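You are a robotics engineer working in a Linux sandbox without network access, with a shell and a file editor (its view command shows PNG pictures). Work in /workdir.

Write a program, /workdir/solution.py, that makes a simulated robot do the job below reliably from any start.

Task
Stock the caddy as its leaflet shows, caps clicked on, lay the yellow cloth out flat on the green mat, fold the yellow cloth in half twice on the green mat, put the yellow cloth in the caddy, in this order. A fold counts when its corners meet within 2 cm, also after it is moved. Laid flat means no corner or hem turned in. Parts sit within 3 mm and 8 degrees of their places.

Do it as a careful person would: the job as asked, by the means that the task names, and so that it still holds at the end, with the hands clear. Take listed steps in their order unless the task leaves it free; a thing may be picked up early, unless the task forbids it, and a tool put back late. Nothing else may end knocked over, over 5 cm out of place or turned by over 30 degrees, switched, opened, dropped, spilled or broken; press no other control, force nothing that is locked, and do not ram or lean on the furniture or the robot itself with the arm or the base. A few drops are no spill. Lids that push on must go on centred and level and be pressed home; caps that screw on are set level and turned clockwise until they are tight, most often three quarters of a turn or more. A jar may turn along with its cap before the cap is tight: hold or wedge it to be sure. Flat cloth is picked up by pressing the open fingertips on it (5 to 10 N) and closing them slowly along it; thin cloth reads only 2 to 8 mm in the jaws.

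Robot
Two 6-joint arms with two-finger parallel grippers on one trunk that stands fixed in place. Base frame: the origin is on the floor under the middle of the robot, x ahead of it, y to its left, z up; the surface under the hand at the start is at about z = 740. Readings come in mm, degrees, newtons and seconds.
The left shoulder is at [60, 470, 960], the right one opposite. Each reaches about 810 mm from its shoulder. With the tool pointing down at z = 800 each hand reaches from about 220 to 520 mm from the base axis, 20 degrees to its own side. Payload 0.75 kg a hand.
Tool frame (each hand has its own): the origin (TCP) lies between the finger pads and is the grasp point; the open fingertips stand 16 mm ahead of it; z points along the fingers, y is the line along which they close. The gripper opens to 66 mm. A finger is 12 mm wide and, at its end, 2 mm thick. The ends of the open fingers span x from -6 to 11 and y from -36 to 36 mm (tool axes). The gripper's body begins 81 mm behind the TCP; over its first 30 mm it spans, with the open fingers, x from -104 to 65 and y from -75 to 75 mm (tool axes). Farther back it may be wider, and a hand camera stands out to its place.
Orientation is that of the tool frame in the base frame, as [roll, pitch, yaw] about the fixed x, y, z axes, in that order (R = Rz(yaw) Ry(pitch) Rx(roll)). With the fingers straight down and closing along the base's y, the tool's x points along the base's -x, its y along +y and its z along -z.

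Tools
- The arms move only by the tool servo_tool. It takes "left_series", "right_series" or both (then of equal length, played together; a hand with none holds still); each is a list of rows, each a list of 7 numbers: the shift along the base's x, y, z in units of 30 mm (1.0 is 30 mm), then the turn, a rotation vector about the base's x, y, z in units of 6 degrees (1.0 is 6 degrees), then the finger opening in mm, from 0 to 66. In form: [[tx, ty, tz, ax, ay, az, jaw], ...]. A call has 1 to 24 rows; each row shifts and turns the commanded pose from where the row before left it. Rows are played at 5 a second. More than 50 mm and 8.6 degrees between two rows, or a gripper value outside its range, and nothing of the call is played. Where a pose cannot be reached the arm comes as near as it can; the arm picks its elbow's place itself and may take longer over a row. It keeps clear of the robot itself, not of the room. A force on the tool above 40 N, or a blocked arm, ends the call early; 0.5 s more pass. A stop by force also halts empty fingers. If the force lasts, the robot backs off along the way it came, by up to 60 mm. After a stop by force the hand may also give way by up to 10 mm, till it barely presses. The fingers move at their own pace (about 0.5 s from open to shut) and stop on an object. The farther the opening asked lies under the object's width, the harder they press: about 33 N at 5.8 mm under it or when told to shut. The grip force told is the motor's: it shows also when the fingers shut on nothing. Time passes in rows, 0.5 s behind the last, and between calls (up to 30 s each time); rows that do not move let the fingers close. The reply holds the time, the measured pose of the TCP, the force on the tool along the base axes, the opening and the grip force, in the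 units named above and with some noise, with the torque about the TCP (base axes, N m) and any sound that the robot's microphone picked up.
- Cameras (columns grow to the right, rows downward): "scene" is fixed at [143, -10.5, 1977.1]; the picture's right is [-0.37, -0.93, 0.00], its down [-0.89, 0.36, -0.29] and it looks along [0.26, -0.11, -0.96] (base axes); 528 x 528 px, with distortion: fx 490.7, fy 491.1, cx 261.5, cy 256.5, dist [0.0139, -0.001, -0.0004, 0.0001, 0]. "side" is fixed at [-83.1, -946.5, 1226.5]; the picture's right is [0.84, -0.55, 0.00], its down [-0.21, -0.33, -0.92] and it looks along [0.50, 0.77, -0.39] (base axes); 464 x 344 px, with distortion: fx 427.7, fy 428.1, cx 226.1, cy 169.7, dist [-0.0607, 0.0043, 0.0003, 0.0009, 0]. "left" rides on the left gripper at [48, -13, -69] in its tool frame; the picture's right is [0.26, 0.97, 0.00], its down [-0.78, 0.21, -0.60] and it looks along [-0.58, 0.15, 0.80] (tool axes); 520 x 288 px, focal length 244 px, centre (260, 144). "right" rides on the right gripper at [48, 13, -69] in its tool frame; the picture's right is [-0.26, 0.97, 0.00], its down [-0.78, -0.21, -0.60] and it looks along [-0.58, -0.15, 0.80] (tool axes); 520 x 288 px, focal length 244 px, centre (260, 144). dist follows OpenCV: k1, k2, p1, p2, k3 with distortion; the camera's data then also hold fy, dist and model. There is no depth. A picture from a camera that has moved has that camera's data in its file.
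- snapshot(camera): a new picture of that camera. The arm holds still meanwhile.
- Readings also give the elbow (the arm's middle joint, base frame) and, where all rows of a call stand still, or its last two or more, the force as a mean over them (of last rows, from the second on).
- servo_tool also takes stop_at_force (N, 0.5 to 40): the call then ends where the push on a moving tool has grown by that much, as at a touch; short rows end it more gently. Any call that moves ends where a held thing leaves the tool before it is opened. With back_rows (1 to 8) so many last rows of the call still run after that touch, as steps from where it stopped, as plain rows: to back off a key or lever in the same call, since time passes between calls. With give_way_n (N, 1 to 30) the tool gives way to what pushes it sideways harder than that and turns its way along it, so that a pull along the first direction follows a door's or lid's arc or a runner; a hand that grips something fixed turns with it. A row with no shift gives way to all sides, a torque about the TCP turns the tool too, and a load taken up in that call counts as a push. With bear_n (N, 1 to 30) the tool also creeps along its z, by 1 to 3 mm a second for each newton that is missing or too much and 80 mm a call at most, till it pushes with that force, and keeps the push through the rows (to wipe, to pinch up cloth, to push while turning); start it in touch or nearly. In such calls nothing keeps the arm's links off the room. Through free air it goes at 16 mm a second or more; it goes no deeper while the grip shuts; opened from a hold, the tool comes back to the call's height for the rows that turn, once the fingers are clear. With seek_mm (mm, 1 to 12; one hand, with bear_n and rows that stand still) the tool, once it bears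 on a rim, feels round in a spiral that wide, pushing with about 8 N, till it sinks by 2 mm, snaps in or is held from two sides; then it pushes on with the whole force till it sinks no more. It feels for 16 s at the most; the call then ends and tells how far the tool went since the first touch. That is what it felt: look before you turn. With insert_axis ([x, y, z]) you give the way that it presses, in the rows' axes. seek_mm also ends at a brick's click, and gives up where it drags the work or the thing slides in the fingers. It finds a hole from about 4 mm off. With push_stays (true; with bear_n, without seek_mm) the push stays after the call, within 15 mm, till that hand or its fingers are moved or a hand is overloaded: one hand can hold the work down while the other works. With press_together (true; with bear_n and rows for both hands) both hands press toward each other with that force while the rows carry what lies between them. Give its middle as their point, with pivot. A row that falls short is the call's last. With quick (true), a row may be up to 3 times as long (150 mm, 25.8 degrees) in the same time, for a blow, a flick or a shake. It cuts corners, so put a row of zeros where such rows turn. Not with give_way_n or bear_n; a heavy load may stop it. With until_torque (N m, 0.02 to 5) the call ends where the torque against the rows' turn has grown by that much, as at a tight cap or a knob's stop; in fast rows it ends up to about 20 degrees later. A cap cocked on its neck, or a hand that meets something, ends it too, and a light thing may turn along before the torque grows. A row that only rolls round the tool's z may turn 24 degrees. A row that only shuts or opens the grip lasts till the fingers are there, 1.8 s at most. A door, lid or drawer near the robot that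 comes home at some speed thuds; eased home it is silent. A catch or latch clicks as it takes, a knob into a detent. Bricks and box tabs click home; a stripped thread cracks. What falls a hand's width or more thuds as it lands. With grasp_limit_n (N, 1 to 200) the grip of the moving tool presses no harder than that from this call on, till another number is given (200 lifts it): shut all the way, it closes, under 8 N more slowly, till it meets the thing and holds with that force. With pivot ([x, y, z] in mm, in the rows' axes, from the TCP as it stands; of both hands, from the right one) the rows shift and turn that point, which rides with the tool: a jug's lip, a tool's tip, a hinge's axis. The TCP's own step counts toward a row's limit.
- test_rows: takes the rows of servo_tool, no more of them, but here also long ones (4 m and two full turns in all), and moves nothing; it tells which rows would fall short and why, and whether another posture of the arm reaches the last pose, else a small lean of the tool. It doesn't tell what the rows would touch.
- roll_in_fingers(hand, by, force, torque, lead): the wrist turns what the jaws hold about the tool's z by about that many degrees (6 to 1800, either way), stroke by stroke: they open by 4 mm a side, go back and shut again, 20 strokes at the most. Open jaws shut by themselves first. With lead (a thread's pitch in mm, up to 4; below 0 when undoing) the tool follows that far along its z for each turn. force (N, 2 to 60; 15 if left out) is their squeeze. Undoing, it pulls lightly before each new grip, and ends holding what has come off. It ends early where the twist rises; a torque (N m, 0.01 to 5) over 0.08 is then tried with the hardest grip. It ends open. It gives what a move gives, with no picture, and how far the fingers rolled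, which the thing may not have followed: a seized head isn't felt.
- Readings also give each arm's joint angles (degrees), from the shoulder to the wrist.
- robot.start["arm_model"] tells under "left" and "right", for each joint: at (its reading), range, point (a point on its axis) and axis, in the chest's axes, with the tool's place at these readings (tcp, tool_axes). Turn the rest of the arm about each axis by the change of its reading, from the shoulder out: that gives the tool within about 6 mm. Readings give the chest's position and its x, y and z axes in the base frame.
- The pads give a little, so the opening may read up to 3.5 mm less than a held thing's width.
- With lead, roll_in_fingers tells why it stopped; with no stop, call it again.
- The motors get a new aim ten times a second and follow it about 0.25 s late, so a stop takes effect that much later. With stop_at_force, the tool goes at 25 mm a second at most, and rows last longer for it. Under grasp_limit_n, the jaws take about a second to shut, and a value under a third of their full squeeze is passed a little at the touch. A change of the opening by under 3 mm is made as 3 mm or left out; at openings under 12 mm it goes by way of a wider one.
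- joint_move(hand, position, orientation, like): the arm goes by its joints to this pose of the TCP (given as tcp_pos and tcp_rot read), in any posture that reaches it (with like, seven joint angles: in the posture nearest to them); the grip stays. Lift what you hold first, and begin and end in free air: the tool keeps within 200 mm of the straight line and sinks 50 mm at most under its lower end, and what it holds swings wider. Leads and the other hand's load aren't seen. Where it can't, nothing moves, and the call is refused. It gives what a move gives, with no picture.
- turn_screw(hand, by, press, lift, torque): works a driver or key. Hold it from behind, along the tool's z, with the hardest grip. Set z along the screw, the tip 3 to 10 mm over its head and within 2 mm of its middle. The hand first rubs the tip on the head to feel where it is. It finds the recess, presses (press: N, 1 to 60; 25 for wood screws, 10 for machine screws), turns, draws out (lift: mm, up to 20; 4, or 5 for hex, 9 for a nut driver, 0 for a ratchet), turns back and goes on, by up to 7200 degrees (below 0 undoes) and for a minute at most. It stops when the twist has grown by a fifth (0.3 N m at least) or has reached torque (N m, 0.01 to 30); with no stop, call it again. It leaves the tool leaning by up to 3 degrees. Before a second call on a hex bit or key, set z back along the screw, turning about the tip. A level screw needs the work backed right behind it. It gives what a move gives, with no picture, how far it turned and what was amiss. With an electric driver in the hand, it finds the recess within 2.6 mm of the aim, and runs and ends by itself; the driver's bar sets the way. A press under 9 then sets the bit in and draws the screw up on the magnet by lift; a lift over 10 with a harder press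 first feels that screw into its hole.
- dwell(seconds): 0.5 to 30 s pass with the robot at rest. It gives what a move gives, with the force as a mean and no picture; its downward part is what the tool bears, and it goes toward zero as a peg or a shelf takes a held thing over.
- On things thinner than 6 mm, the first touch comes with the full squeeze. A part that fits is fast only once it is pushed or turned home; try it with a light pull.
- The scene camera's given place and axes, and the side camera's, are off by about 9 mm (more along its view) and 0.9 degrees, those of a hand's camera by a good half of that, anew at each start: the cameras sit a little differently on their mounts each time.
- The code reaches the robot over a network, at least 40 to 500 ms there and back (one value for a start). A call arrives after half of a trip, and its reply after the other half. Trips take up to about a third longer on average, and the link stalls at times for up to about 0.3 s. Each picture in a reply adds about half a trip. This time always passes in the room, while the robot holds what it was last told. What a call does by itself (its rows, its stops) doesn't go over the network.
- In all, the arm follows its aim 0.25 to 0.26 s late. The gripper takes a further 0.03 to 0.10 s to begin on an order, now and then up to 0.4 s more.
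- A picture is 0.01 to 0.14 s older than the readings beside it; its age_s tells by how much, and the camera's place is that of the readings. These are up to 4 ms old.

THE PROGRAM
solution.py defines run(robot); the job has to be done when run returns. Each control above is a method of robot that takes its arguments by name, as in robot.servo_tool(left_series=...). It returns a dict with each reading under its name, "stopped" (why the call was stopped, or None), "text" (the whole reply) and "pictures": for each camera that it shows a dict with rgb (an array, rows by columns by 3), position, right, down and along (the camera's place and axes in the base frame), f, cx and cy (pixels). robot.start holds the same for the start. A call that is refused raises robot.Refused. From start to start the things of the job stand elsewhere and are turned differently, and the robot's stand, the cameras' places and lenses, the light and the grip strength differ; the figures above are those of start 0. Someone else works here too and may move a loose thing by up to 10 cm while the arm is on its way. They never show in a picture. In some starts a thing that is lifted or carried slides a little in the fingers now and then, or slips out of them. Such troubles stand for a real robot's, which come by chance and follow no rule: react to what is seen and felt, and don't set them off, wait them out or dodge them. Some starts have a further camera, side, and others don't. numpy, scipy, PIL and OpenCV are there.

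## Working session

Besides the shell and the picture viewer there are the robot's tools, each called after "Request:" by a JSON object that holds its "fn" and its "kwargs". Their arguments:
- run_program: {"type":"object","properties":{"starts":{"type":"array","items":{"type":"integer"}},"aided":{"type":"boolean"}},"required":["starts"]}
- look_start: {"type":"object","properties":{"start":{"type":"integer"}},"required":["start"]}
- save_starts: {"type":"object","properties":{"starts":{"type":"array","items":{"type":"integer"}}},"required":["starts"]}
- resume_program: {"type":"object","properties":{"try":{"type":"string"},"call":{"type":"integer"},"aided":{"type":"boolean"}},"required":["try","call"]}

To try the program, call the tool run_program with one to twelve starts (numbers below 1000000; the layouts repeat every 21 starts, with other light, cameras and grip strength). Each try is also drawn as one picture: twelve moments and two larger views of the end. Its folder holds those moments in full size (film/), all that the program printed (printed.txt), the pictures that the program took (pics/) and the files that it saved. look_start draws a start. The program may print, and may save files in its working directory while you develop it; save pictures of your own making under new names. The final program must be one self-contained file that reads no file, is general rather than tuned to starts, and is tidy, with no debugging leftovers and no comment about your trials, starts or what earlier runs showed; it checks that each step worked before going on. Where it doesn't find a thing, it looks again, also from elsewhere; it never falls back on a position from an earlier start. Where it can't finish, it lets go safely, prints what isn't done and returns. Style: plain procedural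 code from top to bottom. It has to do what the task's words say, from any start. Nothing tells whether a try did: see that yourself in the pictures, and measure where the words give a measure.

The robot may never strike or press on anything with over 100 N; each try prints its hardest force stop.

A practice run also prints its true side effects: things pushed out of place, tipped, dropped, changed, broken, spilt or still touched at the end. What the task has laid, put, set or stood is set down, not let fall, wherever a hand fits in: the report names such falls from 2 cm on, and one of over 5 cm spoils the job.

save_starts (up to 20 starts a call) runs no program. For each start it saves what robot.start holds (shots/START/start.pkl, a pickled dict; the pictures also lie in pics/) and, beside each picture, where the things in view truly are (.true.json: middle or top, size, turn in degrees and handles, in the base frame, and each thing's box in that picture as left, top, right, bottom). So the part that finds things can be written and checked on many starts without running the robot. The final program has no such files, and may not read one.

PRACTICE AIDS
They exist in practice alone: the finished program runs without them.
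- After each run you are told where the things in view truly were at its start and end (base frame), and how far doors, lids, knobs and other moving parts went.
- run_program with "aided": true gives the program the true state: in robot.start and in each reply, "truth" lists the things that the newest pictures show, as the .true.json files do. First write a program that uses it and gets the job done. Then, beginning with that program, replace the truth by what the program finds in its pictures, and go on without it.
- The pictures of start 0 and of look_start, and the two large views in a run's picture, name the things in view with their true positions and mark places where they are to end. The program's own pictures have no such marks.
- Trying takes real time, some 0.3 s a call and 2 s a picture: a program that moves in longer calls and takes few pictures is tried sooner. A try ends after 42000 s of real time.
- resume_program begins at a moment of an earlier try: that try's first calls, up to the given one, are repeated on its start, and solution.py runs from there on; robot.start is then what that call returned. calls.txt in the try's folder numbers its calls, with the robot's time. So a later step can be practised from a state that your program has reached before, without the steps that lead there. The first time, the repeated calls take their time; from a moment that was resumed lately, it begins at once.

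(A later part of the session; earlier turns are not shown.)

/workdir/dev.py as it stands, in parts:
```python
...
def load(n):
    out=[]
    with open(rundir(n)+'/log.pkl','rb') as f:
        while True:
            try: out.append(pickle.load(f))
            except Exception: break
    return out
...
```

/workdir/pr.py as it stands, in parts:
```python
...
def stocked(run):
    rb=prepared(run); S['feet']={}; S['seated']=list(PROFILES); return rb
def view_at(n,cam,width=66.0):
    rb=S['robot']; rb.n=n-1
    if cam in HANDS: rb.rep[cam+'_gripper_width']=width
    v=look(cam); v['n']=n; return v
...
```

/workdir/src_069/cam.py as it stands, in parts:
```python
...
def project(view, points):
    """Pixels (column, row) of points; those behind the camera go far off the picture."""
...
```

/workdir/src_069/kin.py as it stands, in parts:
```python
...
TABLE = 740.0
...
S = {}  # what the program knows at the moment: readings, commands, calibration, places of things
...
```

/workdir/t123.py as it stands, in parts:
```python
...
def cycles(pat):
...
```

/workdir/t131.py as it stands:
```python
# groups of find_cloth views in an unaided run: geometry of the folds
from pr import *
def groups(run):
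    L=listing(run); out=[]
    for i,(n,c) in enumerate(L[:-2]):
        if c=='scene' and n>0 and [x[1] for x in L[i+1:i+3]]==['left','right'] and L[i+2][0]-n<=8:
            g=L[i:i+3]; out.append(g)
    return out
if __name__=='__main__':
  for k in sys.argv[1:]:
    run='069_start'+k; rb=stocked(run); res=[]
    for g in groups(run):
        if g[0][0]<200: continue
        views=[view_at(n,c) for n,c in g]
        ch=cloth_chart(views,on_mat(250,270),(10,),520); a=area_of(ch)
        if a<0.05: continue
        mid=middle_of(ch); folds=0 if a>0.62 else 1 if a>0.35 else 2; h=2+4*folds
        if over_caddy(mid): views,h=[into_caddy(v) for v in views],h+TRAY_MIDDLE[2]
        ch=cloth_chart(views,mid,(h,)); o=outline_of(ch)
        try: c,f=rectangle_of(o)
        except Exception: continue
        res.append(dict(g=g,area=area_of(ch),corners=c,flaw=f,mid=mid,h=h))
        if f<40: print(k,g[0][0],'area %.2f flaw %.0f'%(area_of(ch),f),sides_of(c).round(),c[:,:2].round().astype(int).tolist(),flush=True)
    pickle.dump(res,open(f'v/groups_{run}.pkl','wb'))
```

```bash
cd /workdir && cat t123.py; grep -h -A1 "FOLD2" runs/068_start11[5-9]/printed.txt | head -24
```

```text
import re,glob,ast,numpy as np,os,sys
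np.set_printoptions(precision=0,suppress=True,linewidth=220)
def cycles(pat):
    out=[]
    for f in sorted(glob.glob(pat+'/dbg.txt')):
        run=f.split('/')[1]; L=open(f).read().split('\n'); cur=None; fl=None
        for i,l in enumerate(L):
            m=re.match(r'\[(\d+) \d+s\] (see \d+|FOLD1|FOLD2|open|over|mid|laid|pinched|[A-Z]+\w*) (\[\[.*?\]\])',l)
            if 'pinch [' in l: pinch=l
            if not m: continue
            c=np.array(ast.literal_eval(m[3]),float); t=m[2]
            if len(c)<4: continue
            if t.startswith('see'): fl=c; cur=None; continue
            if t=='FOLD1' and cur is None and fl is not None:
                order=[int(np.argmax(fl[:,:2]@d)) for d in ((-1,1),(1,1),(1,-1),(-1,-1))]
                cur=dict(run=run,order=order,flat=fl[order],pinch1=pinch,n={}); out.append(cur)
            if cur is None: continue
            if t=='FOLD2' and 'laid' in cur: t='caddy'
            if t=='FOLD1' and 'FOLD1' in cur: cur['again']=True
            cur[t]=c[cur['order']]; cur['n'][t]=int(m[1]); cur[t+'_next']=L[i+1]
            if t=='pinched': cur['pinch2']=pinch
    return out
if __name__=='__main__':
  for pat in sys.argv[1:]:
    A=[]
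    for c in cycles('runs/'+pat+'*'):
        f=c['FOLD1']; s='%s %3s L%s R%s'%(c['run'][:3],c['run'][9:],f[1]-f[0],f[2]-f[3])
        if 'FOLD2' in c:
            d=[(c[t][2]-c[t][3]) if t in c else np.full(3,np.nan) for t in ('pinched','mid','over','FOLD2','caddy')]
            s+=' | '+' '.join(str(x) for x in d)+' L3 over %.0f open %.0f'%((c['over'][2]-c['over'][0])[1],(c['FOLD2'][2]-c['FOLD2'][0])[1])+' w'+c['pinch2'].split(',')[-1][:5]+c['pinched_next'].split('lean')[1][:4]+c['over_next'].split(']')[-2]+']'
            if abs(d[3]).max()<40: A.append(np.r_[f[1]-f[0],f[2]-f[3],np.concatenate(d)])
        print(s)
    print('mean',np.round(np.nanmean(A,0).reshape(-1,3),1).tolist())
```

```bash
cd /workdir && cat > t133.py <<'EOF'
from t123 import *
def sp(c): return np.linalg.norm(c[:,None]-c,axis=2).max()
for pat in ('053','054','062','068'):
  for c in cycles('runs/'+pat+'*'):
    if 'FOLD2' in c and 'FOLD1' in c:
        g=lambda l: np.array(ast.literal_eval(re.search(r'\[\[.*?\]\]',l)[0]))
        try: a,b=g(c['FOLD1_next']),g(c['FOLD2_next'])
        except Exception: continue
        fl=a[np.argmax(a@[1,1])]; k=b[np.linalg.norm(b-fl,axis=1).argmin()]
        d=c['FOLD2']-c['FOLD2'][0]
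        print(pat,c['run'][9:].ljust(3),'over %3.0f'%(k-fl)[1],'true y',d[1:,1],'z',d[1:,2],'spread %.0f'%sp(c['FOLD2']),'caddy %.0f'%sp(c['caddy']) if 'caddy' in c else '',c['FOLD2_next'].split('flaw')[1][:30], 'L3moved %.0f'%(c['FOLD2'][0]-c['FOLD1'][0])[1])
EOF
python3 t133.py | sort -k4 -n; python3 t123.py 068
```

```text
068 123 over  -1 true y [ -6.  -8. -27.] z [ 3. 28. 21.] spread 37 caddy 38  6.6 [156. 152. 142. 144.] [[2 L3moved -1
054 78  over   1 true y [  15.   13. -110.] z [1. 7. 0.] spread 130 caddy 127  13.9 [158. 206. 159. 151.] [[ L3moved 0
062 87  over   2 true y [ 4. 10.  7.] z [2. 2. 5.] spread 10 caddy 11  9.2 [155. 149. 150. 148.] [[3 L3moved 0
068 117 over   2 true y [   1.    5. -172.] z [ 2.  4. -1.] spread 178   17.9 [174. 209. 142. 147.] [[ L3moved 0
068 118 over   2 true y [ -3.   7. -10.] z [ 1.  6. 18.] spread 22 caddy 24  12.0 [154. 149. 159. 149.] [[ L3moved 0
068 123 over   2 true y [-2.  3. -6.] z [0. 7. 7.] spread 12 caddy 32  9.9 [153. 150. 151. 152.] [[2 L3moved 0
053 47  over   3 true y [ 1.  4. -4.] z [2. 3. 4.] spread 9 caddy 19  13.4 [155. 151. 155. 151.] [[ L3moved 0
053 56  over   3 true y [8. 8. 2.] z [1. 1. 3.] spread 18 caddy 20  10.7 [149. 151. 150. 154.] [[ L3moved 2
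054 65  over   3 true y [12.  5. 15.] z [ 1.  4. 14.] spread 23 caddy 16  9.8 [152. 149. 145. 154.] [[2 L3moved 0
068 119 over   3 true y [  5.   1. -22.] z [ 0. 10. 11.] spread 29 caddy 9  11.8 [155. 149. 154. 157.] [[ L3moved 0
062 89  over   4 true y [0. 5. 2.] z [ 7. 12. 13.] spread 14 caddy 14  7.7 [147. 154. 148. 152.] [[2 L3moved 0
068 122 over   4 true y [4. 1. 2.] z [ 1.  3. 12.] spread 16 caddy 15  6.2 [151. 152. 147. 154.] [[2 L3moved 0
053 48  over   5 true y [1. 6. 3.] z [1. 0. 5.] spread 8 caddy 8  7.9 [153. 152. 153. 145.] [[2 L3moved 0
062 85  over   5 true y [-1.  5. -4.] z [ 1.  3. 13.] spread 17 caddy 17  10.0 [153. 154. 150. 151.] [[ L3moved 0
068 116 over   5 true y [ -2.   1. -11.] z [ 6.  9. 21.] spread 24 caddy 14  7.2 [149. 156. 155. 149.] [[2 L3moved 0
068 122 over   5 true y [ 6. 10. -4.] z [ 2. 14. 26.] spread 31 caddy 18  5.7 [150. 155. 150. 152.] [[2 L3moved 1
062 85  over   6 true y [ -9.   1. -62.] z [11. 11. 17.] spread 84 caddy 21  9.3 [155. 155. 152. 148.] [[2 L3moved 0
053 43  over   7 true y [ 2. -4.  8.] z [ 2. -1. -2.] spread 41 caddy 32  9.3 [151. 151. 146. 154.] [[2 L3moved 2
053 50  over   7 true y [-2.  4.  3.] z [ 1. 13.  8.] spread 14 caddy 11  11.4 [156. 153. 148. 153.] [[ L3moved 0
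062 98  over   7 true y [ -1.  12. -60.] z [ 2.  2. 30.] spread 85   15.2 [154. 146. 143. 149.] [[ L3moved 0
062 98  over   7 true y [12. 19.  5.] z [ 6. 16. 25.] spread 30 caddy 17  13.0 [155. 153. 153. 145.] [[ L3moved 0
068 120 over   7 true y [-4.  5. -6.] z [ 0.  4. 14.] spread 15 caddy 18  10.5 [157. 155. 156. 149.] [[ L3moved 0
068 121 over   7 true y [ 4.  7. -4.] z [2. 6. 6.] spread 11 caddy 19  8.1 [152. 160. 148. 153.] [[2 L3moved 0
068 125 over   7 true y [-2.  8.  2.] z [1. 2. 5.] spread 10 caddy 8  7.8 [154. 150. 147. 152.] [[2 L3moved 0
053 46  over   8 true y [ 2. 13.  5.] z [ 1.  2. 10.] spread 13 caddy 13  9.2 [155. 154. 150. 155.] [[2 L3moved 0
053 54  over   8 true y [ 4. 14.  5.] z [1. 1. 4.] spread 14 caddy 11  7.8 [153. 151. 150. 155.] [[2 L3moved 1
054 80  over   8 true y [-3. 11. -2.] z [ 0. 16. 11.] spread 23 caddy 20  9.6 [154. 154. 146. 149.] [[2 L3moved 0
062 93  over   8 true y [-3.  6. -1.] z [ 4. 14. 23.] spread 25 caddy 14  10.7 [155. 147. 150. 156.] [[ L3moved 0
068 117 over   8 true y [-12. -12. -33.] z [ 1. 21.  5.] spread 33 caddy 29  7.3 [155. 157. 143. 150.] [[2 L3moved 0
068 119 over   8 true y [-6.  6. -7.] z [ 0. 18. 16.] spread 22 caddy 18  12.5 [157. 153. 147. 154.] [[ L3moved 0
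053 57  over   9 true y [16. 25. 19.] z [-1.  7.  7.] spread 28 caddy 24  7.0 [156. 152. 148. 153.] [[2 L3moved -1
054 75  over   9 true y [   8.   10. -163.] z [ 4. 16.  0.] spread 175 caddy 156  14.6 [168. 209. 140. 137.] [[ L3moved 0
062 102 over   9 true y [-15.   0. -34.] z [0. 5. 7.] spread 37 caddy 37  6.2 [144. 157. 148. 146.] [[2 L3moved 0
068 124 over   9 true y [ 0.  9. -1.] z [ 2. 12. 10.] spread 23 caddy 21  7.2 [154. 152. 147. 150.] [[2 L3moved 0
068 125 over   9 true y [-3.  7. -9.] z [ 1.  2. 13.] spread 21 caddy 23  6.3 [158. 160. 148. 145.] [[2 L3moved 0
053 61  over  10 true y [13. 23. 15.] z [-2.  9.  7.] spread 29 caddy 27  8.4 [153. 153. 152. 150.] [[2 L3moved -2
054 79  over  10 true y [-12.  17.  -7.] z [11. 17. 10.] spread 38 caddy 40  12.6 [152. 162. 149. 139.] [[ L3moved 0
054 83  over  10 true y [12. 25. 23.] z [-2.  1.  3.] spread 29 caddy 23  8.7 [155. 155. 147. 154.] [[2 L3moved 0
068 117 over  10 true y [-1. 10.  0.] z [ 4. 10.  8.] spread 14   14.4 [156. 151. 149. 153.] [[ L3moved 0
068 120 over  10 true y [ 0.  8. -6.] z [ 2.  6. 21.] spread 22 caddy 23  7.5 [151. 156. 148. 154.] [[2 L3moved 0
068 126 over  10 true y [-4.  3. -1.] z [ 2. 16. 13.] spread 16 caddy 24  9.6 [153. 149. 147. 152.] [[2 L3moved 0
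053 49  over  11 true y [-3.  8. -1.] z [ 0.  7. 11.] spread 18 caddy 20  7.1 [154. 152. 141. 153.] [[2 L3moved 0
054 42  over  11 true y [11. 21. 16.] z [3. 7. 8.] spread 23 caddy 12  5.5 [153. 158. 148. 148.] [[2 L3moved 0
062 96  over  11 true y [-3. 12.  5.] z [2. 5. 6.] spread 15 caddy 9  8.5 [154. 151. 147. 153.] [[2 L3moved 0
062 97  over  11 true y [-5.  6.  0.] z [ 8.  6. 13.] spread 13 caddy 13  8.6 [154. 152. 148. 146.] [[2 L3moved 0
062 101 over  12 true y [-5. 15.  8.] z [ 9. 14. 19.] spread 24 caddy 18  7.8 [152. 151. 145. 148.] [[2 L3moved 0
068 119 over  12 true y [ -3.   9. -11.] z [ 1. 10. 11.] spread 20 caddy 25  6.8 [156. 163. 147. 145.] [[2 L3moved 0
054 69  over  13 true y [-7. 16.  4.] z [3. 4. 3.] spread 26 caddy 24  11.5 [161. 158. 143. 153.] [[ L3moved 0
062 84  over  13 true y [-1. 16. -1.] z [-1.  3.  5.] spread 20 caddy 21  8.2 [155. 162. 145. 150.] [[2 L3moved -1
068 115 over  13 true y [-2. 17.  2.] z [1. 4. 3.] spread 19 caddy 14  9.8 [152. 153. 146. 155.] [[2 L3moved 0
062 95  over  14 true y [ 2. 22. 13.] z [2. 3. 5.] spread 23 caddy 15  8.5 [155. 154. 145. 154.] [[2 L3moved 0
053 58  over  15 true y [ 0. 16.  4.] z [ 7.  7. 17.] spread 22 caddy 19  7.1 [153. 156. 149. 150.] [[2 L3moved 1
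068 124 over  17 true y [-9. 21.  2.] z [0. 2. 8.] spread 33   10.2 [155. 163. 143. 149.] [[ L3moved 0
053 61  over  27 true y [-4. 23.  3.] z [7. 2. 7.] spread 30   10.6 [156. 175. 148. 138.] [[ L3moved 0
068 115 L[ 3. -7.  3.] R[ 22. -11.  -7.]
068 115 L[ 3. -3.  9.] R[1. 1. 3.] | [5. 1. 2.] [4. 7. 4.] [ 6.  8. -3.] [ 4. 15.  1.] [ 8. 12.  0.] L3 over -24 open 17 w 3.5) 5 t [ 0.9 -0.6 20. ]
068 116 L[ 0. -4.  7.] R[16.  5.  0.]
068 116 L[-1.  7.  5.] R[ 2. 11.  0.]
068 116 L[ 3. -3.  6.] R[1. 2. 2.] | [ 7.  9. 29.] [12. 72. 19.] [30. 64.  4.] [ -3.  12. -12.] [ 0.  8. -5.] L3 over -1 open 1 w 3.6) 0 t [-0.5 -1.3 19.9]
068 117 L[ 2. -2.  6.] R[2. 0. 1.] | [2. 2. 3.] [3. 2. 1.] [ 9. 10.  0.] [ 3. 10.  2.] [nan nan nan] L3 over -33 open 10 w 4.1) 0 t [ 0.8 -0.7 20.7]
068 117 L[2. 0. 2.] R[-3.  1.  2.] | [ 0.  1. 10.] [  7. 169.  53.] [-15. 178.   7.] [-13. 177.   5.] [nan nan nan] L3 over 6 open 5 w 10.6 0 t [ 2.1 -0.1 20.9]
068 117 L[  6. -12.   1.] R[ 2. -9. -2.] | [-8. -1. -2.] [ 8. 31. -3.] [ 5.  4. 17.] [-6. 21. 16.] [-5. 20. 16.] L3 over -26 open -12 w 2.8) 0 t [ 1.3 -1.6 20.5]
068 118 L[ 4. -4.  1.] R[ 0. -4.  1.] | [-12.  -1.   1.] [16. 68. 24.] [24. 71. -4.] [ -4.  17. -12.] [-2. 20. -9.] L3 over 5 open 7 w 2.9) 0 t [ 1.7 -0.2 20.2]
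068 119 L[ 4. -2.  2.] R[ 3. -6.  3.] | [ 3. -4.  0.] [ 8. -9. -1.] [ 8. -9.  4.] [ 2. 20. -1.] [-4. 24. -3.] L3 over -47 open 9 w 5.8) 0 t [ 0.9 -0.1 20.6]
068 119 L[ 4. -6.  0.] R[ 3. -8.  2.] | [ 0. -6.  0.] [22. 14. 21.] [22. 21.  5.] [ 1. 13.  2.] [ 1. 18.  0.] L3 over -41 open 6 w 3.1) 0 t [ 2.3 -0.7 20.2]
068 119 L[0. 3. 0.] R[5. 2. 1.] | [ 7.  1. -3.] [ 0. -5. 12.] [ 9. 15. 12.] [ 6. 23. -1.] [ 4.  6. -3.] L3 over -19 open 1 w 7.6) 0 t [ 2.2 -1.3 22.1]
068 120 L[-1. -7. 11.] R[-1.  0.  3.] | [5. 2. 2.] [56. 71.  6.] [ 48.  65. -15.] [ -3.  11. -10.] [-6. 15. -9.] L3 over 4 open 5 w 8.4) 0 t [ 0.7  0.5 20.2]
068 120 L[4. 0. 1.] R[-1. -5.  1.] | [-5.  1.  2.] [10. 31.  2.] [17. 30. 11.] [  0.  14. -15.] [  3.  12. -11.] L3 over -25 open 8 w 8.0) 0 t [ 1.2  0.2 20.5]
068 121 L[4. 3. 2.] R[2. 6. 0.] | [ 5.  6. 12.] [-2.  0.  4.] [2. 2. 2.] [-2. 11.  0.] [-8. 16.  2.] L3 over -14 open 7 w 8.6) 0 t [-0.7  0.2 20. ]
068 121 L[-2. -4. 17.] R[29. 10. -5.]
068 122 L[19.  7.  5.] R[2. 0. 1.] | [ 0. -1.  3.] [2. 0. 1.] [1. 0. 1.] [  2.  14. -12.] [-1. 12. -2.] L3 over -39 open 10 w 7.6) 0 t [ 1.9 -0.7 21.1]
068 122 L[ 2.  3. 11.] R[ 0. 11.  8.] | [17. 11.  8.] [  7.  34. -29.] [ 13.  11. -30.] [ 8. -1. -9.] [  1.   3. -10.] L3 over -1 open 1 w 3.4) 0 t [-1.5  0.6 20. ]
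068 123 L[ 7. -1.  0.] R[ 3. -2.  1.] | [ 7. -1.  2.] [ 9.  8. -5.] [7. 6. 1.] [-1.  9.  0.] [ -5.  17. -13.] L3 over -4 open 3 w 3.0) 0 t [ 0.2 -0.5 20. ]
068 123 L[ 2. -4.  2.] R[ 3. -2.  2.] | [  9. -11.   2.] [15. -3.  6.] [22. 10.  3.] [11. 19.  7.] [ 13.  30. -15.] L3 over -34 open -8 w 3.0) 0 t [ 0.9  0.2 19.6]
068 124 L[ 3. -8. -2.] R[ 0. -8.  7.] | [-3. -7.  3.] [20. 48. 30.] [31. 53. 20.] [-6. 19. -6.] [nan nan nan] L3 over -14 open 21 w 2.8) 0 t [-1.9  0.5 19.3]
068 124 L[ 4. -1.  1.] R[2. 5. 1.] | [19. -3. 13.] [21. 11.  2.] [16. -2.  3.] [19. 10.  2.] [16.  2. -2.] L3 over -25 open 9 w 3.8) 0 t [-1.6  0.6 19.9]
068 125 L[ 3. -2.  0.] R[ 5. -1.  5.] | [ 7. -1.  1.] [-7. 31. -6.] [  4.  17. -12.] [ 4.  6. -3.] [ 3.  6. -4.] L3 over 7 open 8 w 2.7) 0 t [ 1.7 -0.1 20.5]
068 125 L[ 4. -3.  1.] R[-3. -1. 12.] | [12. 11. 32.] [-5. 26. -2.] [  6.  18. -12.] [  8.  16. -11.] [  5.  19. -12.] L3 over 7 open 7 w 2.3) 0 t [ 2.  -0.6 21.4]
068 126 L[ 3. -5.  2.] R[10. -2. -2.] | [ 1. -2.  2.] [-7.  3.  0.] [-6.  1. -1.] [1. 4. 3.] [-2.  4.  3.] L3 over -48 open 3 w 7.1) 0 t [-0.8 -0.2 20.7]
068 126 L[ 3. -5. -2.] R[ 3. -3.  2.]
mean [[4.0, -2.4, 3.0], [2.0, -1.0, 2.5], [3.9, 0.3, 5.6], [9.6, 22.0, 4.3], [13.7, 19.8, 0.3], [2.2, 13.2, -3.0], [1.2, 13.6, -4.3]]
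```

```bash
cd /workdir && grep -h "STOP" runs/0[4-6]*/dbg.txt | sed 's/^\[[0-9]* [0-9]*s\] //' | cut -c1-60 | sed 's/[0-9.]\+/N/g' | sort | uniq -c | sort -rn | head -20; for r in 053 062 067 068; do for d in runs/${r}_*; do echo -n "$(basename $d):$(grep -c '\] first ' $d/dbg.txt) "; done; echo; done; grep -l "left the\|leaves\|slip" runs/*/dbg.txt | head
```

```text
     62 STOP stopped in row N (left hand): the held thing left the t
     54 STOP None [('right hand out of reach, approached as far as t
     46 STOP stopped in row N (right hand): the held thing left the 
     41 STOP None [('left hand out of reach, approached as far as th
     20 STOP stopped in row N (left hand): the held thing left the 
     19 STOP stopped in row N (right hand): the held thing left the
      6 STOP stopped in row N (left hand): the force on the tool pas
      4 STOP stopped in row N (right hand): the force on the tool pa
      1 STOP stopped in row N (right hand): the force on the tool p
053_start42:0 053_start43:6 053_start46:8 053_start47:6 053_start48:6 053_start49:6 053_start50:23 053_start54:6 053_start56:8 053_start57:6 053_start58:6 053_start61:6 
062_start101:8 062_start102:8 062_start84:8 062_start85:8 062_start87:8 062_start89:9 062_start92:8 062_start93:8 062_start95:8 062_start96:8 062_start97:8 062_start98:8 
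067_start103:8 067_start104:9 067_start105:8 067_start106:8 067_start107:9 067_start108:8 067_start109:8 067_start110:8 067_start111:10 067_start112:9 067_start113:8 067_start114:8 
068_start115:8 068_start116:8 068_start117:8 068_start118:8 068_start119:8 068_start120:8 068_start121:9 068_start122:8 068_start123:9 068_start124:8 068_start125:8 068_start126:8 
runs/010_start2/dbg.txt
runs/012_start1/dbg.txt
runs/012_start6/dbg.txt
runs/013_start10/dbg.txt
runs/014_start6/dbg.txt
runs/014_start7/dbg.txt
runs/015_start1/dbg.txt
runs/016_start1/dbg.txt
runs/017_start1/dbg.txt
runs/019_start1/dbg.txt
```

```bash
cd /workdir && for r in 066 069; do for d in runs/${r}_*; do echo -n "$(basename $d):$(grep -c test_rows $d/calls.txt) "; done; echo; done
```

```text
066_start103:6 066_start104:6 066_start105:7 066_start106:7 066_start107:6 066_start108:6 066_start109:6 066_start110:7 066_start111:6 066_start112:6 066_start113:7 066_start114:6 
069_start127:7 069_start128:8 069_start129:7 069_start130:6 069_start131:6 069_start132:7 069_start133:6 069_start134:6 069_start135:6 069_start136:6 069_start137:6 069_start138:7 
```

```bash
cd /workdir && python3 - <<'EOF'
import glob,re
n=0
for f in sorted(glob.glob('runs/0[0-6]*/dbg.txt')):
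    L=open(f).read().split('\n')
    if not any(' first ' in l for l in L): continue
    last=max(i for i,l in enumerate(L) if 'sight' in l or ' first ' in l)
    n+=sum(' width ' in l for l in L[:last+1])
    for i,l in enumerate(L[:last+1]):
        if 'held thing' in l:
            print(f,l[:110]); 
            for m in L[i+1:i+6]: print('      ',m[:130])
print(n)
EOF
```

```text
runs/010_start2/dbg.txt [199 249s] STOP stopped in row 3 (right hand): the held thing left the tool; the commanded pose is now the mea
       [199 249s]    at [-15.5  -4.3 -22.2] [-3.4, -1.1, 0.5] 
       [199 249s]    at [-15.5  -4.3 -22.2] [-3.4, -1.1, 0.5] 
       [204 257s] DONE puffer (array([ 43.5, -13.7]), -9.0, 77)
       [207 261s] first lid [ 314.4 -302.8  -31.7] 0.93 1.0
       [207 261s] plans [[9.8, 14.0, -41.7, 60.0, 26.0], [11.0, 20.0, -41.7, 60.0, 26.0]]
458
```

```bash
cd /workdir && python3 - <<'EOF'
import glob,re
for f in sorted(glob.glob('runs/0[3-6]*/dbg.txt')):
    L=open(f).read().split('\n')
    F=[(i,re.search(r'first (bottle|tube|brush|puffer|lid|cap)',l)[1]) for i,l in enumerate(L) if re.search(r'\] first (bottle|tube|brush|puffer|lid|cap)',l)]
    for (i,a),(j,b) in zip(F,F[1:]):
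        if a==b:
            seg=L[i:j]
            print(f[5:-8],a,'| gripped' if any('] width' in l for l in seg) else '| nogrip','sights',sum('] sight' in l for l in seg),L[i].split('first')[1][:50],'->',L[j].split('first')[1][:50],[l.split('width')[1] for l in seg if '] width' in l])
EOF
```

```text
032_start25 bottle | nogrip sights 0  bottle [ 320.6 -375.7  -40.8] 0.67 0.37 ->  bottle [ 323.7 -369.1  -54.7] 0.66 0.36 []
032_start25 bottle | nogrip sights 0  bottle [ 323.7 -369.1  -54.7] 0.66 0.36 ->  bottle [ 310.1 -369.9   14.5] 0.66 0.88 []
032_start29 bottle | nogrip sights 0  bottle [ 309.2 -389.8   65.6] 0.74 0.36 ->  bottle [ 310.6 -385.1   71.3] 0.72 0.34 []
032_start29 bottle | nogrip sights 0  bottle [ 310.6 -385.1   71.3] 0.72 0.34 ->  bottle [ 309.1 -397.6   -8.5] 0.64 0.33 []
032_start29 bottle | nogrip sights 0  bottle [ 309.1 -397.6   -8.5] 0.64 0.33 ->  bottle [ 309.7 -391.2   50.9] 0.73 0.33 []
032_start32 lid | gripped sights 11  lid [ 387.6 -375.1  -17.9] 0.93 0.97 ->  lid [ 393.3 -402.7  -25.4] 0.93 0.9 [' 24.8 25.9']
032_start32 lid | gripped sights 8  lid [ 393.3 -402.7  -25.4] 0.93 0.9 ->  lid [ 401.1 -403.2  -28.4] 0.93 0.52 [' 24.8 26.0']
032_start32 lid | gripped sights 8  lid [ 401.1 -403.2  -28.4] 0.93 0.52 ->  lid [ 397.5 -395.1   11.8] 0.93 0.88 [' 24.1 26.5']
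032_start32 lid | gripped sights 8  lid [ 397.5 -395.1   11.8] 0.93 0.88 ->  lid [ 400.  -394.8  -16.1] 0.93 0.88 [' 24.8 25.9']
032_start32 lid | gripped sights 8  lid [ 400.  -394.8  -16.1] 0.93 0.88 ->  lid [ 414.  -398.1  -37.5] 0.93 0.4 [' 24.1 25.6']
053_start46 bottle | nogrip sights 0  bottle [ 320.1 -372.6   -5.4] 0.68 0.24 ->  bottle [ 309.7 -369.2    2.8] 0.67 0.84 []
053_start46 cap | nogrip sights 0  cap [ 303.5 -130.7   22.5] 0.93 0.95 ->  cap [351.6 -50.1   4.6] 0.93 1.0 []
053_start50 bottle | nogrip sights 0  bottle [ 310.3 -391.     6.7] 0.72 0.27 ->  bottle [ 311.2 -384.9   21.7] 0.71 0.35 []
053_start50 bottle | nogrip sights 0  bottle [ 311.2 -384.9   21.7] 0.71 0.35 ->  bottle [ 310.  -397.    -6.7] 0.66 0.25 []
053_start50 bottle | nogrip sights 0  bottle [ 310.  -397.    -6.7] 0.66 0.25 ->  bottle [ 312.6 -389.5   34.9] 0.72 0.33 []
053_start50 bottle | nogrip sights 0  bottle [ 312.6 -389.5   34.9] 0.72 0.33 ->  bottle [ 312.  -384.    42.8] 0.71 0.3 []
053_start50 bottle | nogrip sights 0  bottle [ 312.  -384.    42.8] 0.71 0.3 ->  bottle [ 310.2 -397.1  -13.7] 0.65 0.2 []
053_start50 tube | nogrip sights 0  tube [ 225.  -218.1    0. ] 0.56 0.0 ->  tube [ 238.  -250.4    9.4] 0.56 0.42 []
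053_start50 tube | nogrip sights 0  tube [ 238.  -250.4    9.4] 0.56 0.42 ->  tube [ 243.1 -264.7    8.7] 0.47 0.14 []
053_start50 tube | nogrip sights 0  tube [ 243.1 -264.7    8.7] 0.47 0.14 ->  tube [ 251.9 -263.4   -0.2] 0.43 0.06 []
053_start50 tube | nogrip sights 0  tube [ 251.9 -263.4   -0.2] 0.43 0.06 ->  tube [ 237.4 -234.9    2.2] 0.56 0.39 []
053_start50 tube | nogrip sights 0  tube [ 237.4 -234.9    2.2] 0.56 0.39 ->  tube [ 242.4 -263.9   12. ] 0.5 0.18 []
053_start50 lid | gripped sights 1  lid [ 321.1 -151.1  -22.1] 0.93 0.9 ->  lid [ 611.8 -211.4    0.7] 0.69 0.51 [' 24.5 26.3']
053_start50 lid | nogrip sights 0  lid [ 611.8 -211.4    0.7] 0.69 0.51 ->  lid [ 623.3 -242.9   34.8] 0.91 0.63 []
053_start50 lid | nogrip sights 0  lid [ 623.3 -242.9   34.8] 0.91 0.63 ->  lid [ 625.4 -224.8   31.1] 0.91 0.6 []
053_start50 cap | nogrip sights 0  cap [ 474.1 -418.1   15.6] 0.93 1.0 ->  cap [ 382.1 -394.5  -35.5] 0.93 1.0 []
053_start50 cap | nogrip sights 0  cap [ 382.1 -394.5  -35.5] 0.93 1.0 ->  cap [ 381.2 -393.7    2.8] 0.93 1.0 []
053_start50 cap | nogrip sights 0  cap [ 381.2 -393.7    2.8] 0.93 1.0 ->  cap [ 381.9 -394.1  -18.8] 0.93 0.81 []
053_start50 cap | nogrip sights 0  cap [ 381.9 -394.1  -18.8] 0.93 0.81 ->  cap [ 382.  -394.5   -5.5] 0.93 1.0 []
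053_start56 brush | gripped sights 10  brush [ 320.6 -280.6   14.1] 0.91 0.93 ->  brush [ 322.4 -284.3   11.5] 0.87 0.91 [' 12.8 22.4']
053_start56 cap | nogrip sights 0  cap [ 466.3 -399.7   15.1] 0.93 1.0 ->  cap [ 558.6 -423.    16.5] 0.93 1.0 []
062_start89 cap | nogrip sights 0  cap [329.1 -92.3 -14.8] 0.93 1.0 ->  cap [302.2 -30.9  11.9] 0.93 1.0 []
067_start104 brush | gripped sights 11  brush [ 299.  -188.6    5.8] 0.77 0.93 ->  brush [ 294.  -186.6   20.2] 0.66 0.9 [' 13.1 22.0']
067_start107 cap | nogrip sights 0  cap [ 290.2 -385.4   12.7] 0.93 0.97 ->  cap [ 385.5 -366.9  -13.2] 0.93 1.0 []
067_start111 cap | nogrip sights 0  cap [ 330.3 -417.1   15.3] 0.93 0.98 ->  cap [ 330.8 -417.1  -10.6] 0.92 0.98 []
067_start111 cap | nogrip sights 0  cap [ 330.8 -417.1  -10.6] 0.92 0.98 ->  cap [ 330.7 -416.2  -38.2] 0.93 1.0 []
067_start112 lid | nogrip sights 0  lid [ 333.2 -229.8   27.8] 0.93 0.93 ->  lid [ 318.8 -152.3   -0.2] 0.93 1.0 []
068_start121 lid | nogrip sights 0  lid [ 320.1 -294.    21.3] 0.93 1.0 ->  lid [ 295.8 -389.5  -17.1] 0.82 1.0 []
068_start123 cap | nogrip sights 0  cap [ 309.4 -166.6  -26.2] 0.93 0.88 ->  cap [ 327.6 -260.1  -14. ] 0.93 1.0 []
```

```bash
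cd /workdir && cat > t134.py <<'EOF'
# montage of rectified left-hand/scene views of the groups of a run: t134.py START from to
from t131 import *
k,a,b=sys.argv[1],int(sys.argv[2]),int(sys.argv[3]); run=(sys.argv[4] if len(sys.argv)>4 else '069')+'_start'+k; stocked(run); T=[]
G=[r for r in pickle.load(open(f'v/groups_{run}.pkl','rb')) if a<=r['g'][0][0]<=b]
G=[r for r,q in zip(G,G[1:]+[None]) if q is None or q['g'][0][0]-r['g'][0][0]>6]
c=np.array([450,S['caddy'][1]+190.0]); sy=np.arange(-330,330,660/266); sx=np.arange(-250,250,660/266)
for r in G:
    v=view_at(*r['g'][0])
    P=np.dstack([*np.meshgrid(c[1]-sy,c[0]-sx)[::-1],np.full((len(sx),len(sy)),TABLE+5)])
    im=cv2.remap(v['rgb'],project(v,P).astype(np.float32),None,cv2.INTER_CUBIC)[:200,:266].copy()
    cv2.putText(im,'%d %.2f'%(r['g'][0][0],r['area']),(4,16),0,0.5,(255,0,255),2); T.append(im)
T+=[T[0]*0]*(-len(T)%6); cv2.imwrite('v/c.png',np.vstack([np.hstack(T[i:i+6]) for i in range(0,len(T),6)])[...,::-1]); print(len(G))
EOF
python3 t134.py 132 1040 1800
```

```text
38
```

View /workdir/v/c.png

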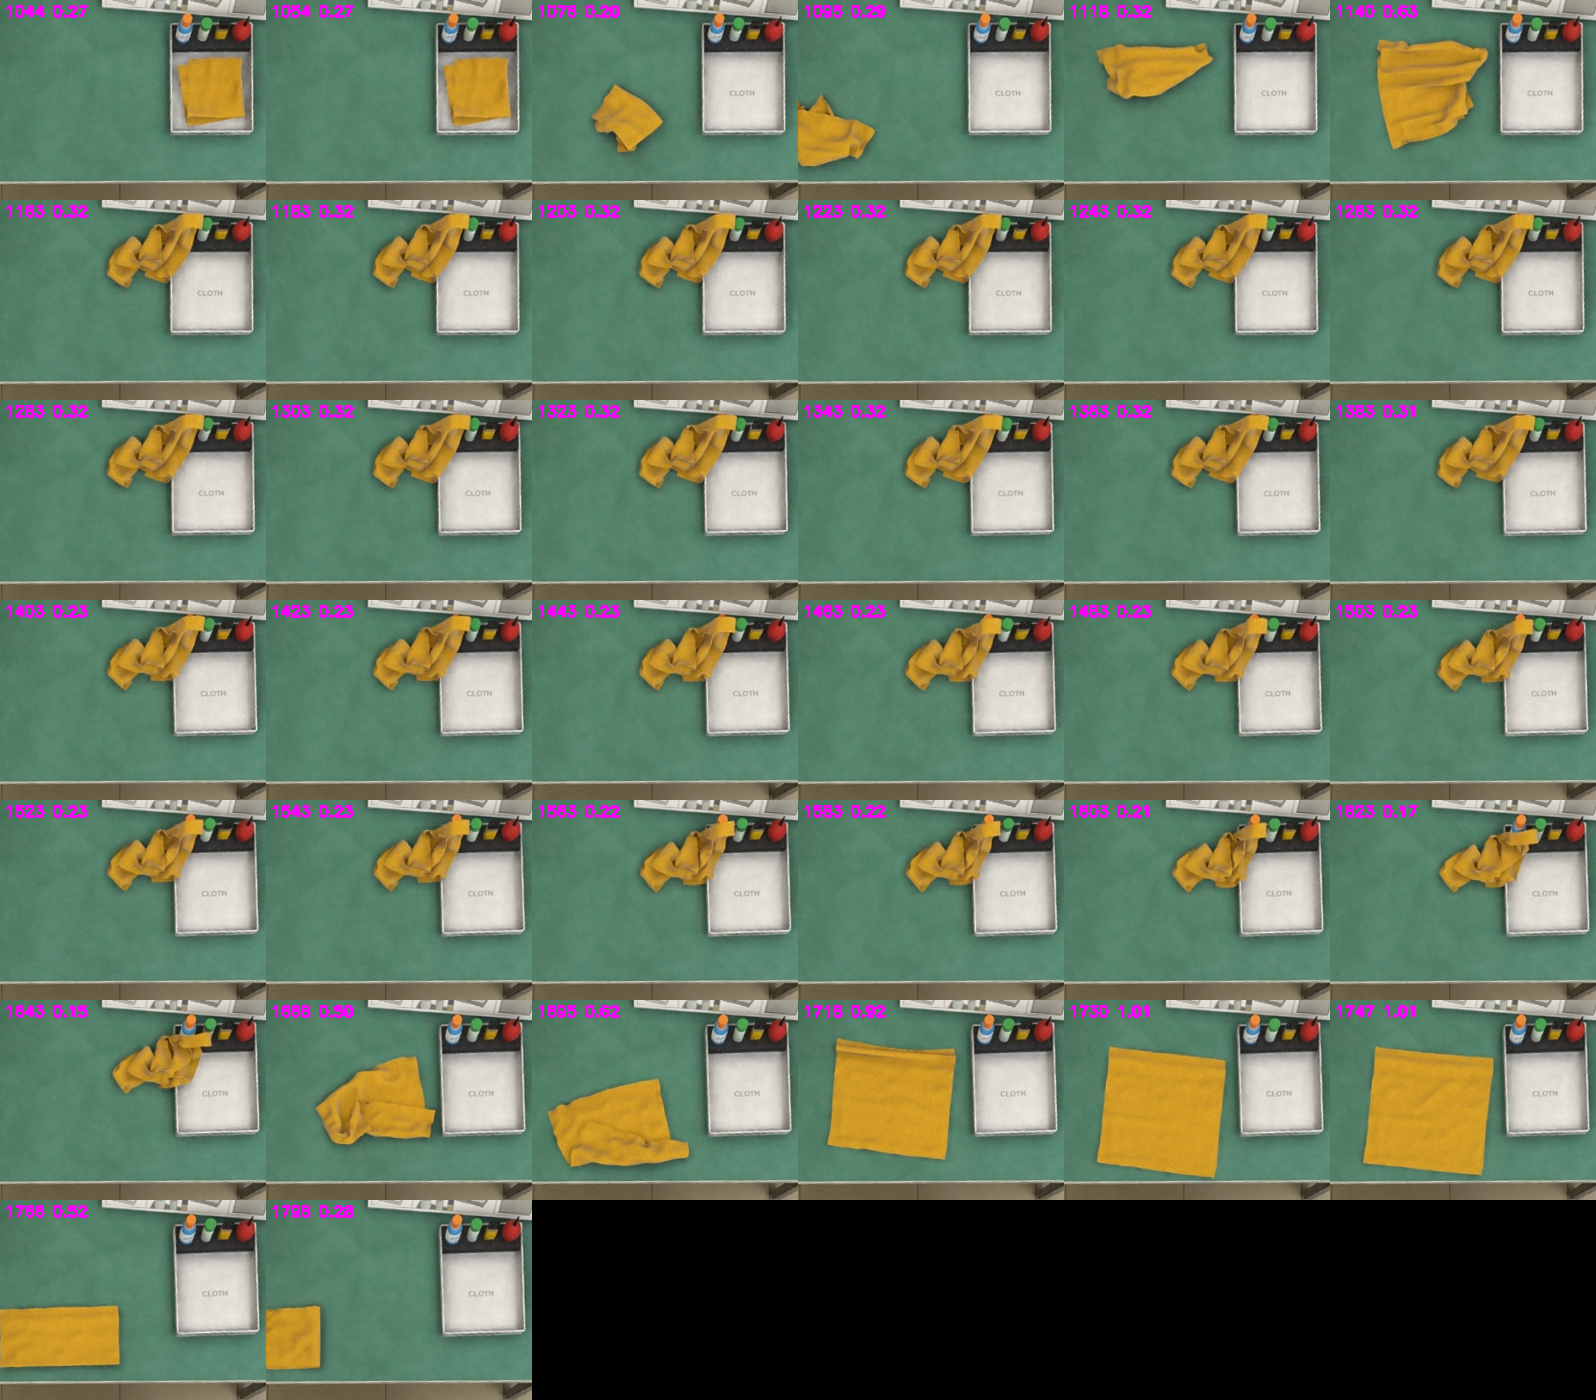

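```bash
cd /workdir; python3 t134.py 132 1800 2500; cp v/c.png v/c1.png; python3 t134.py 137 680 1190; cp v/c.png v/c2.png
```

```text
37
30
```

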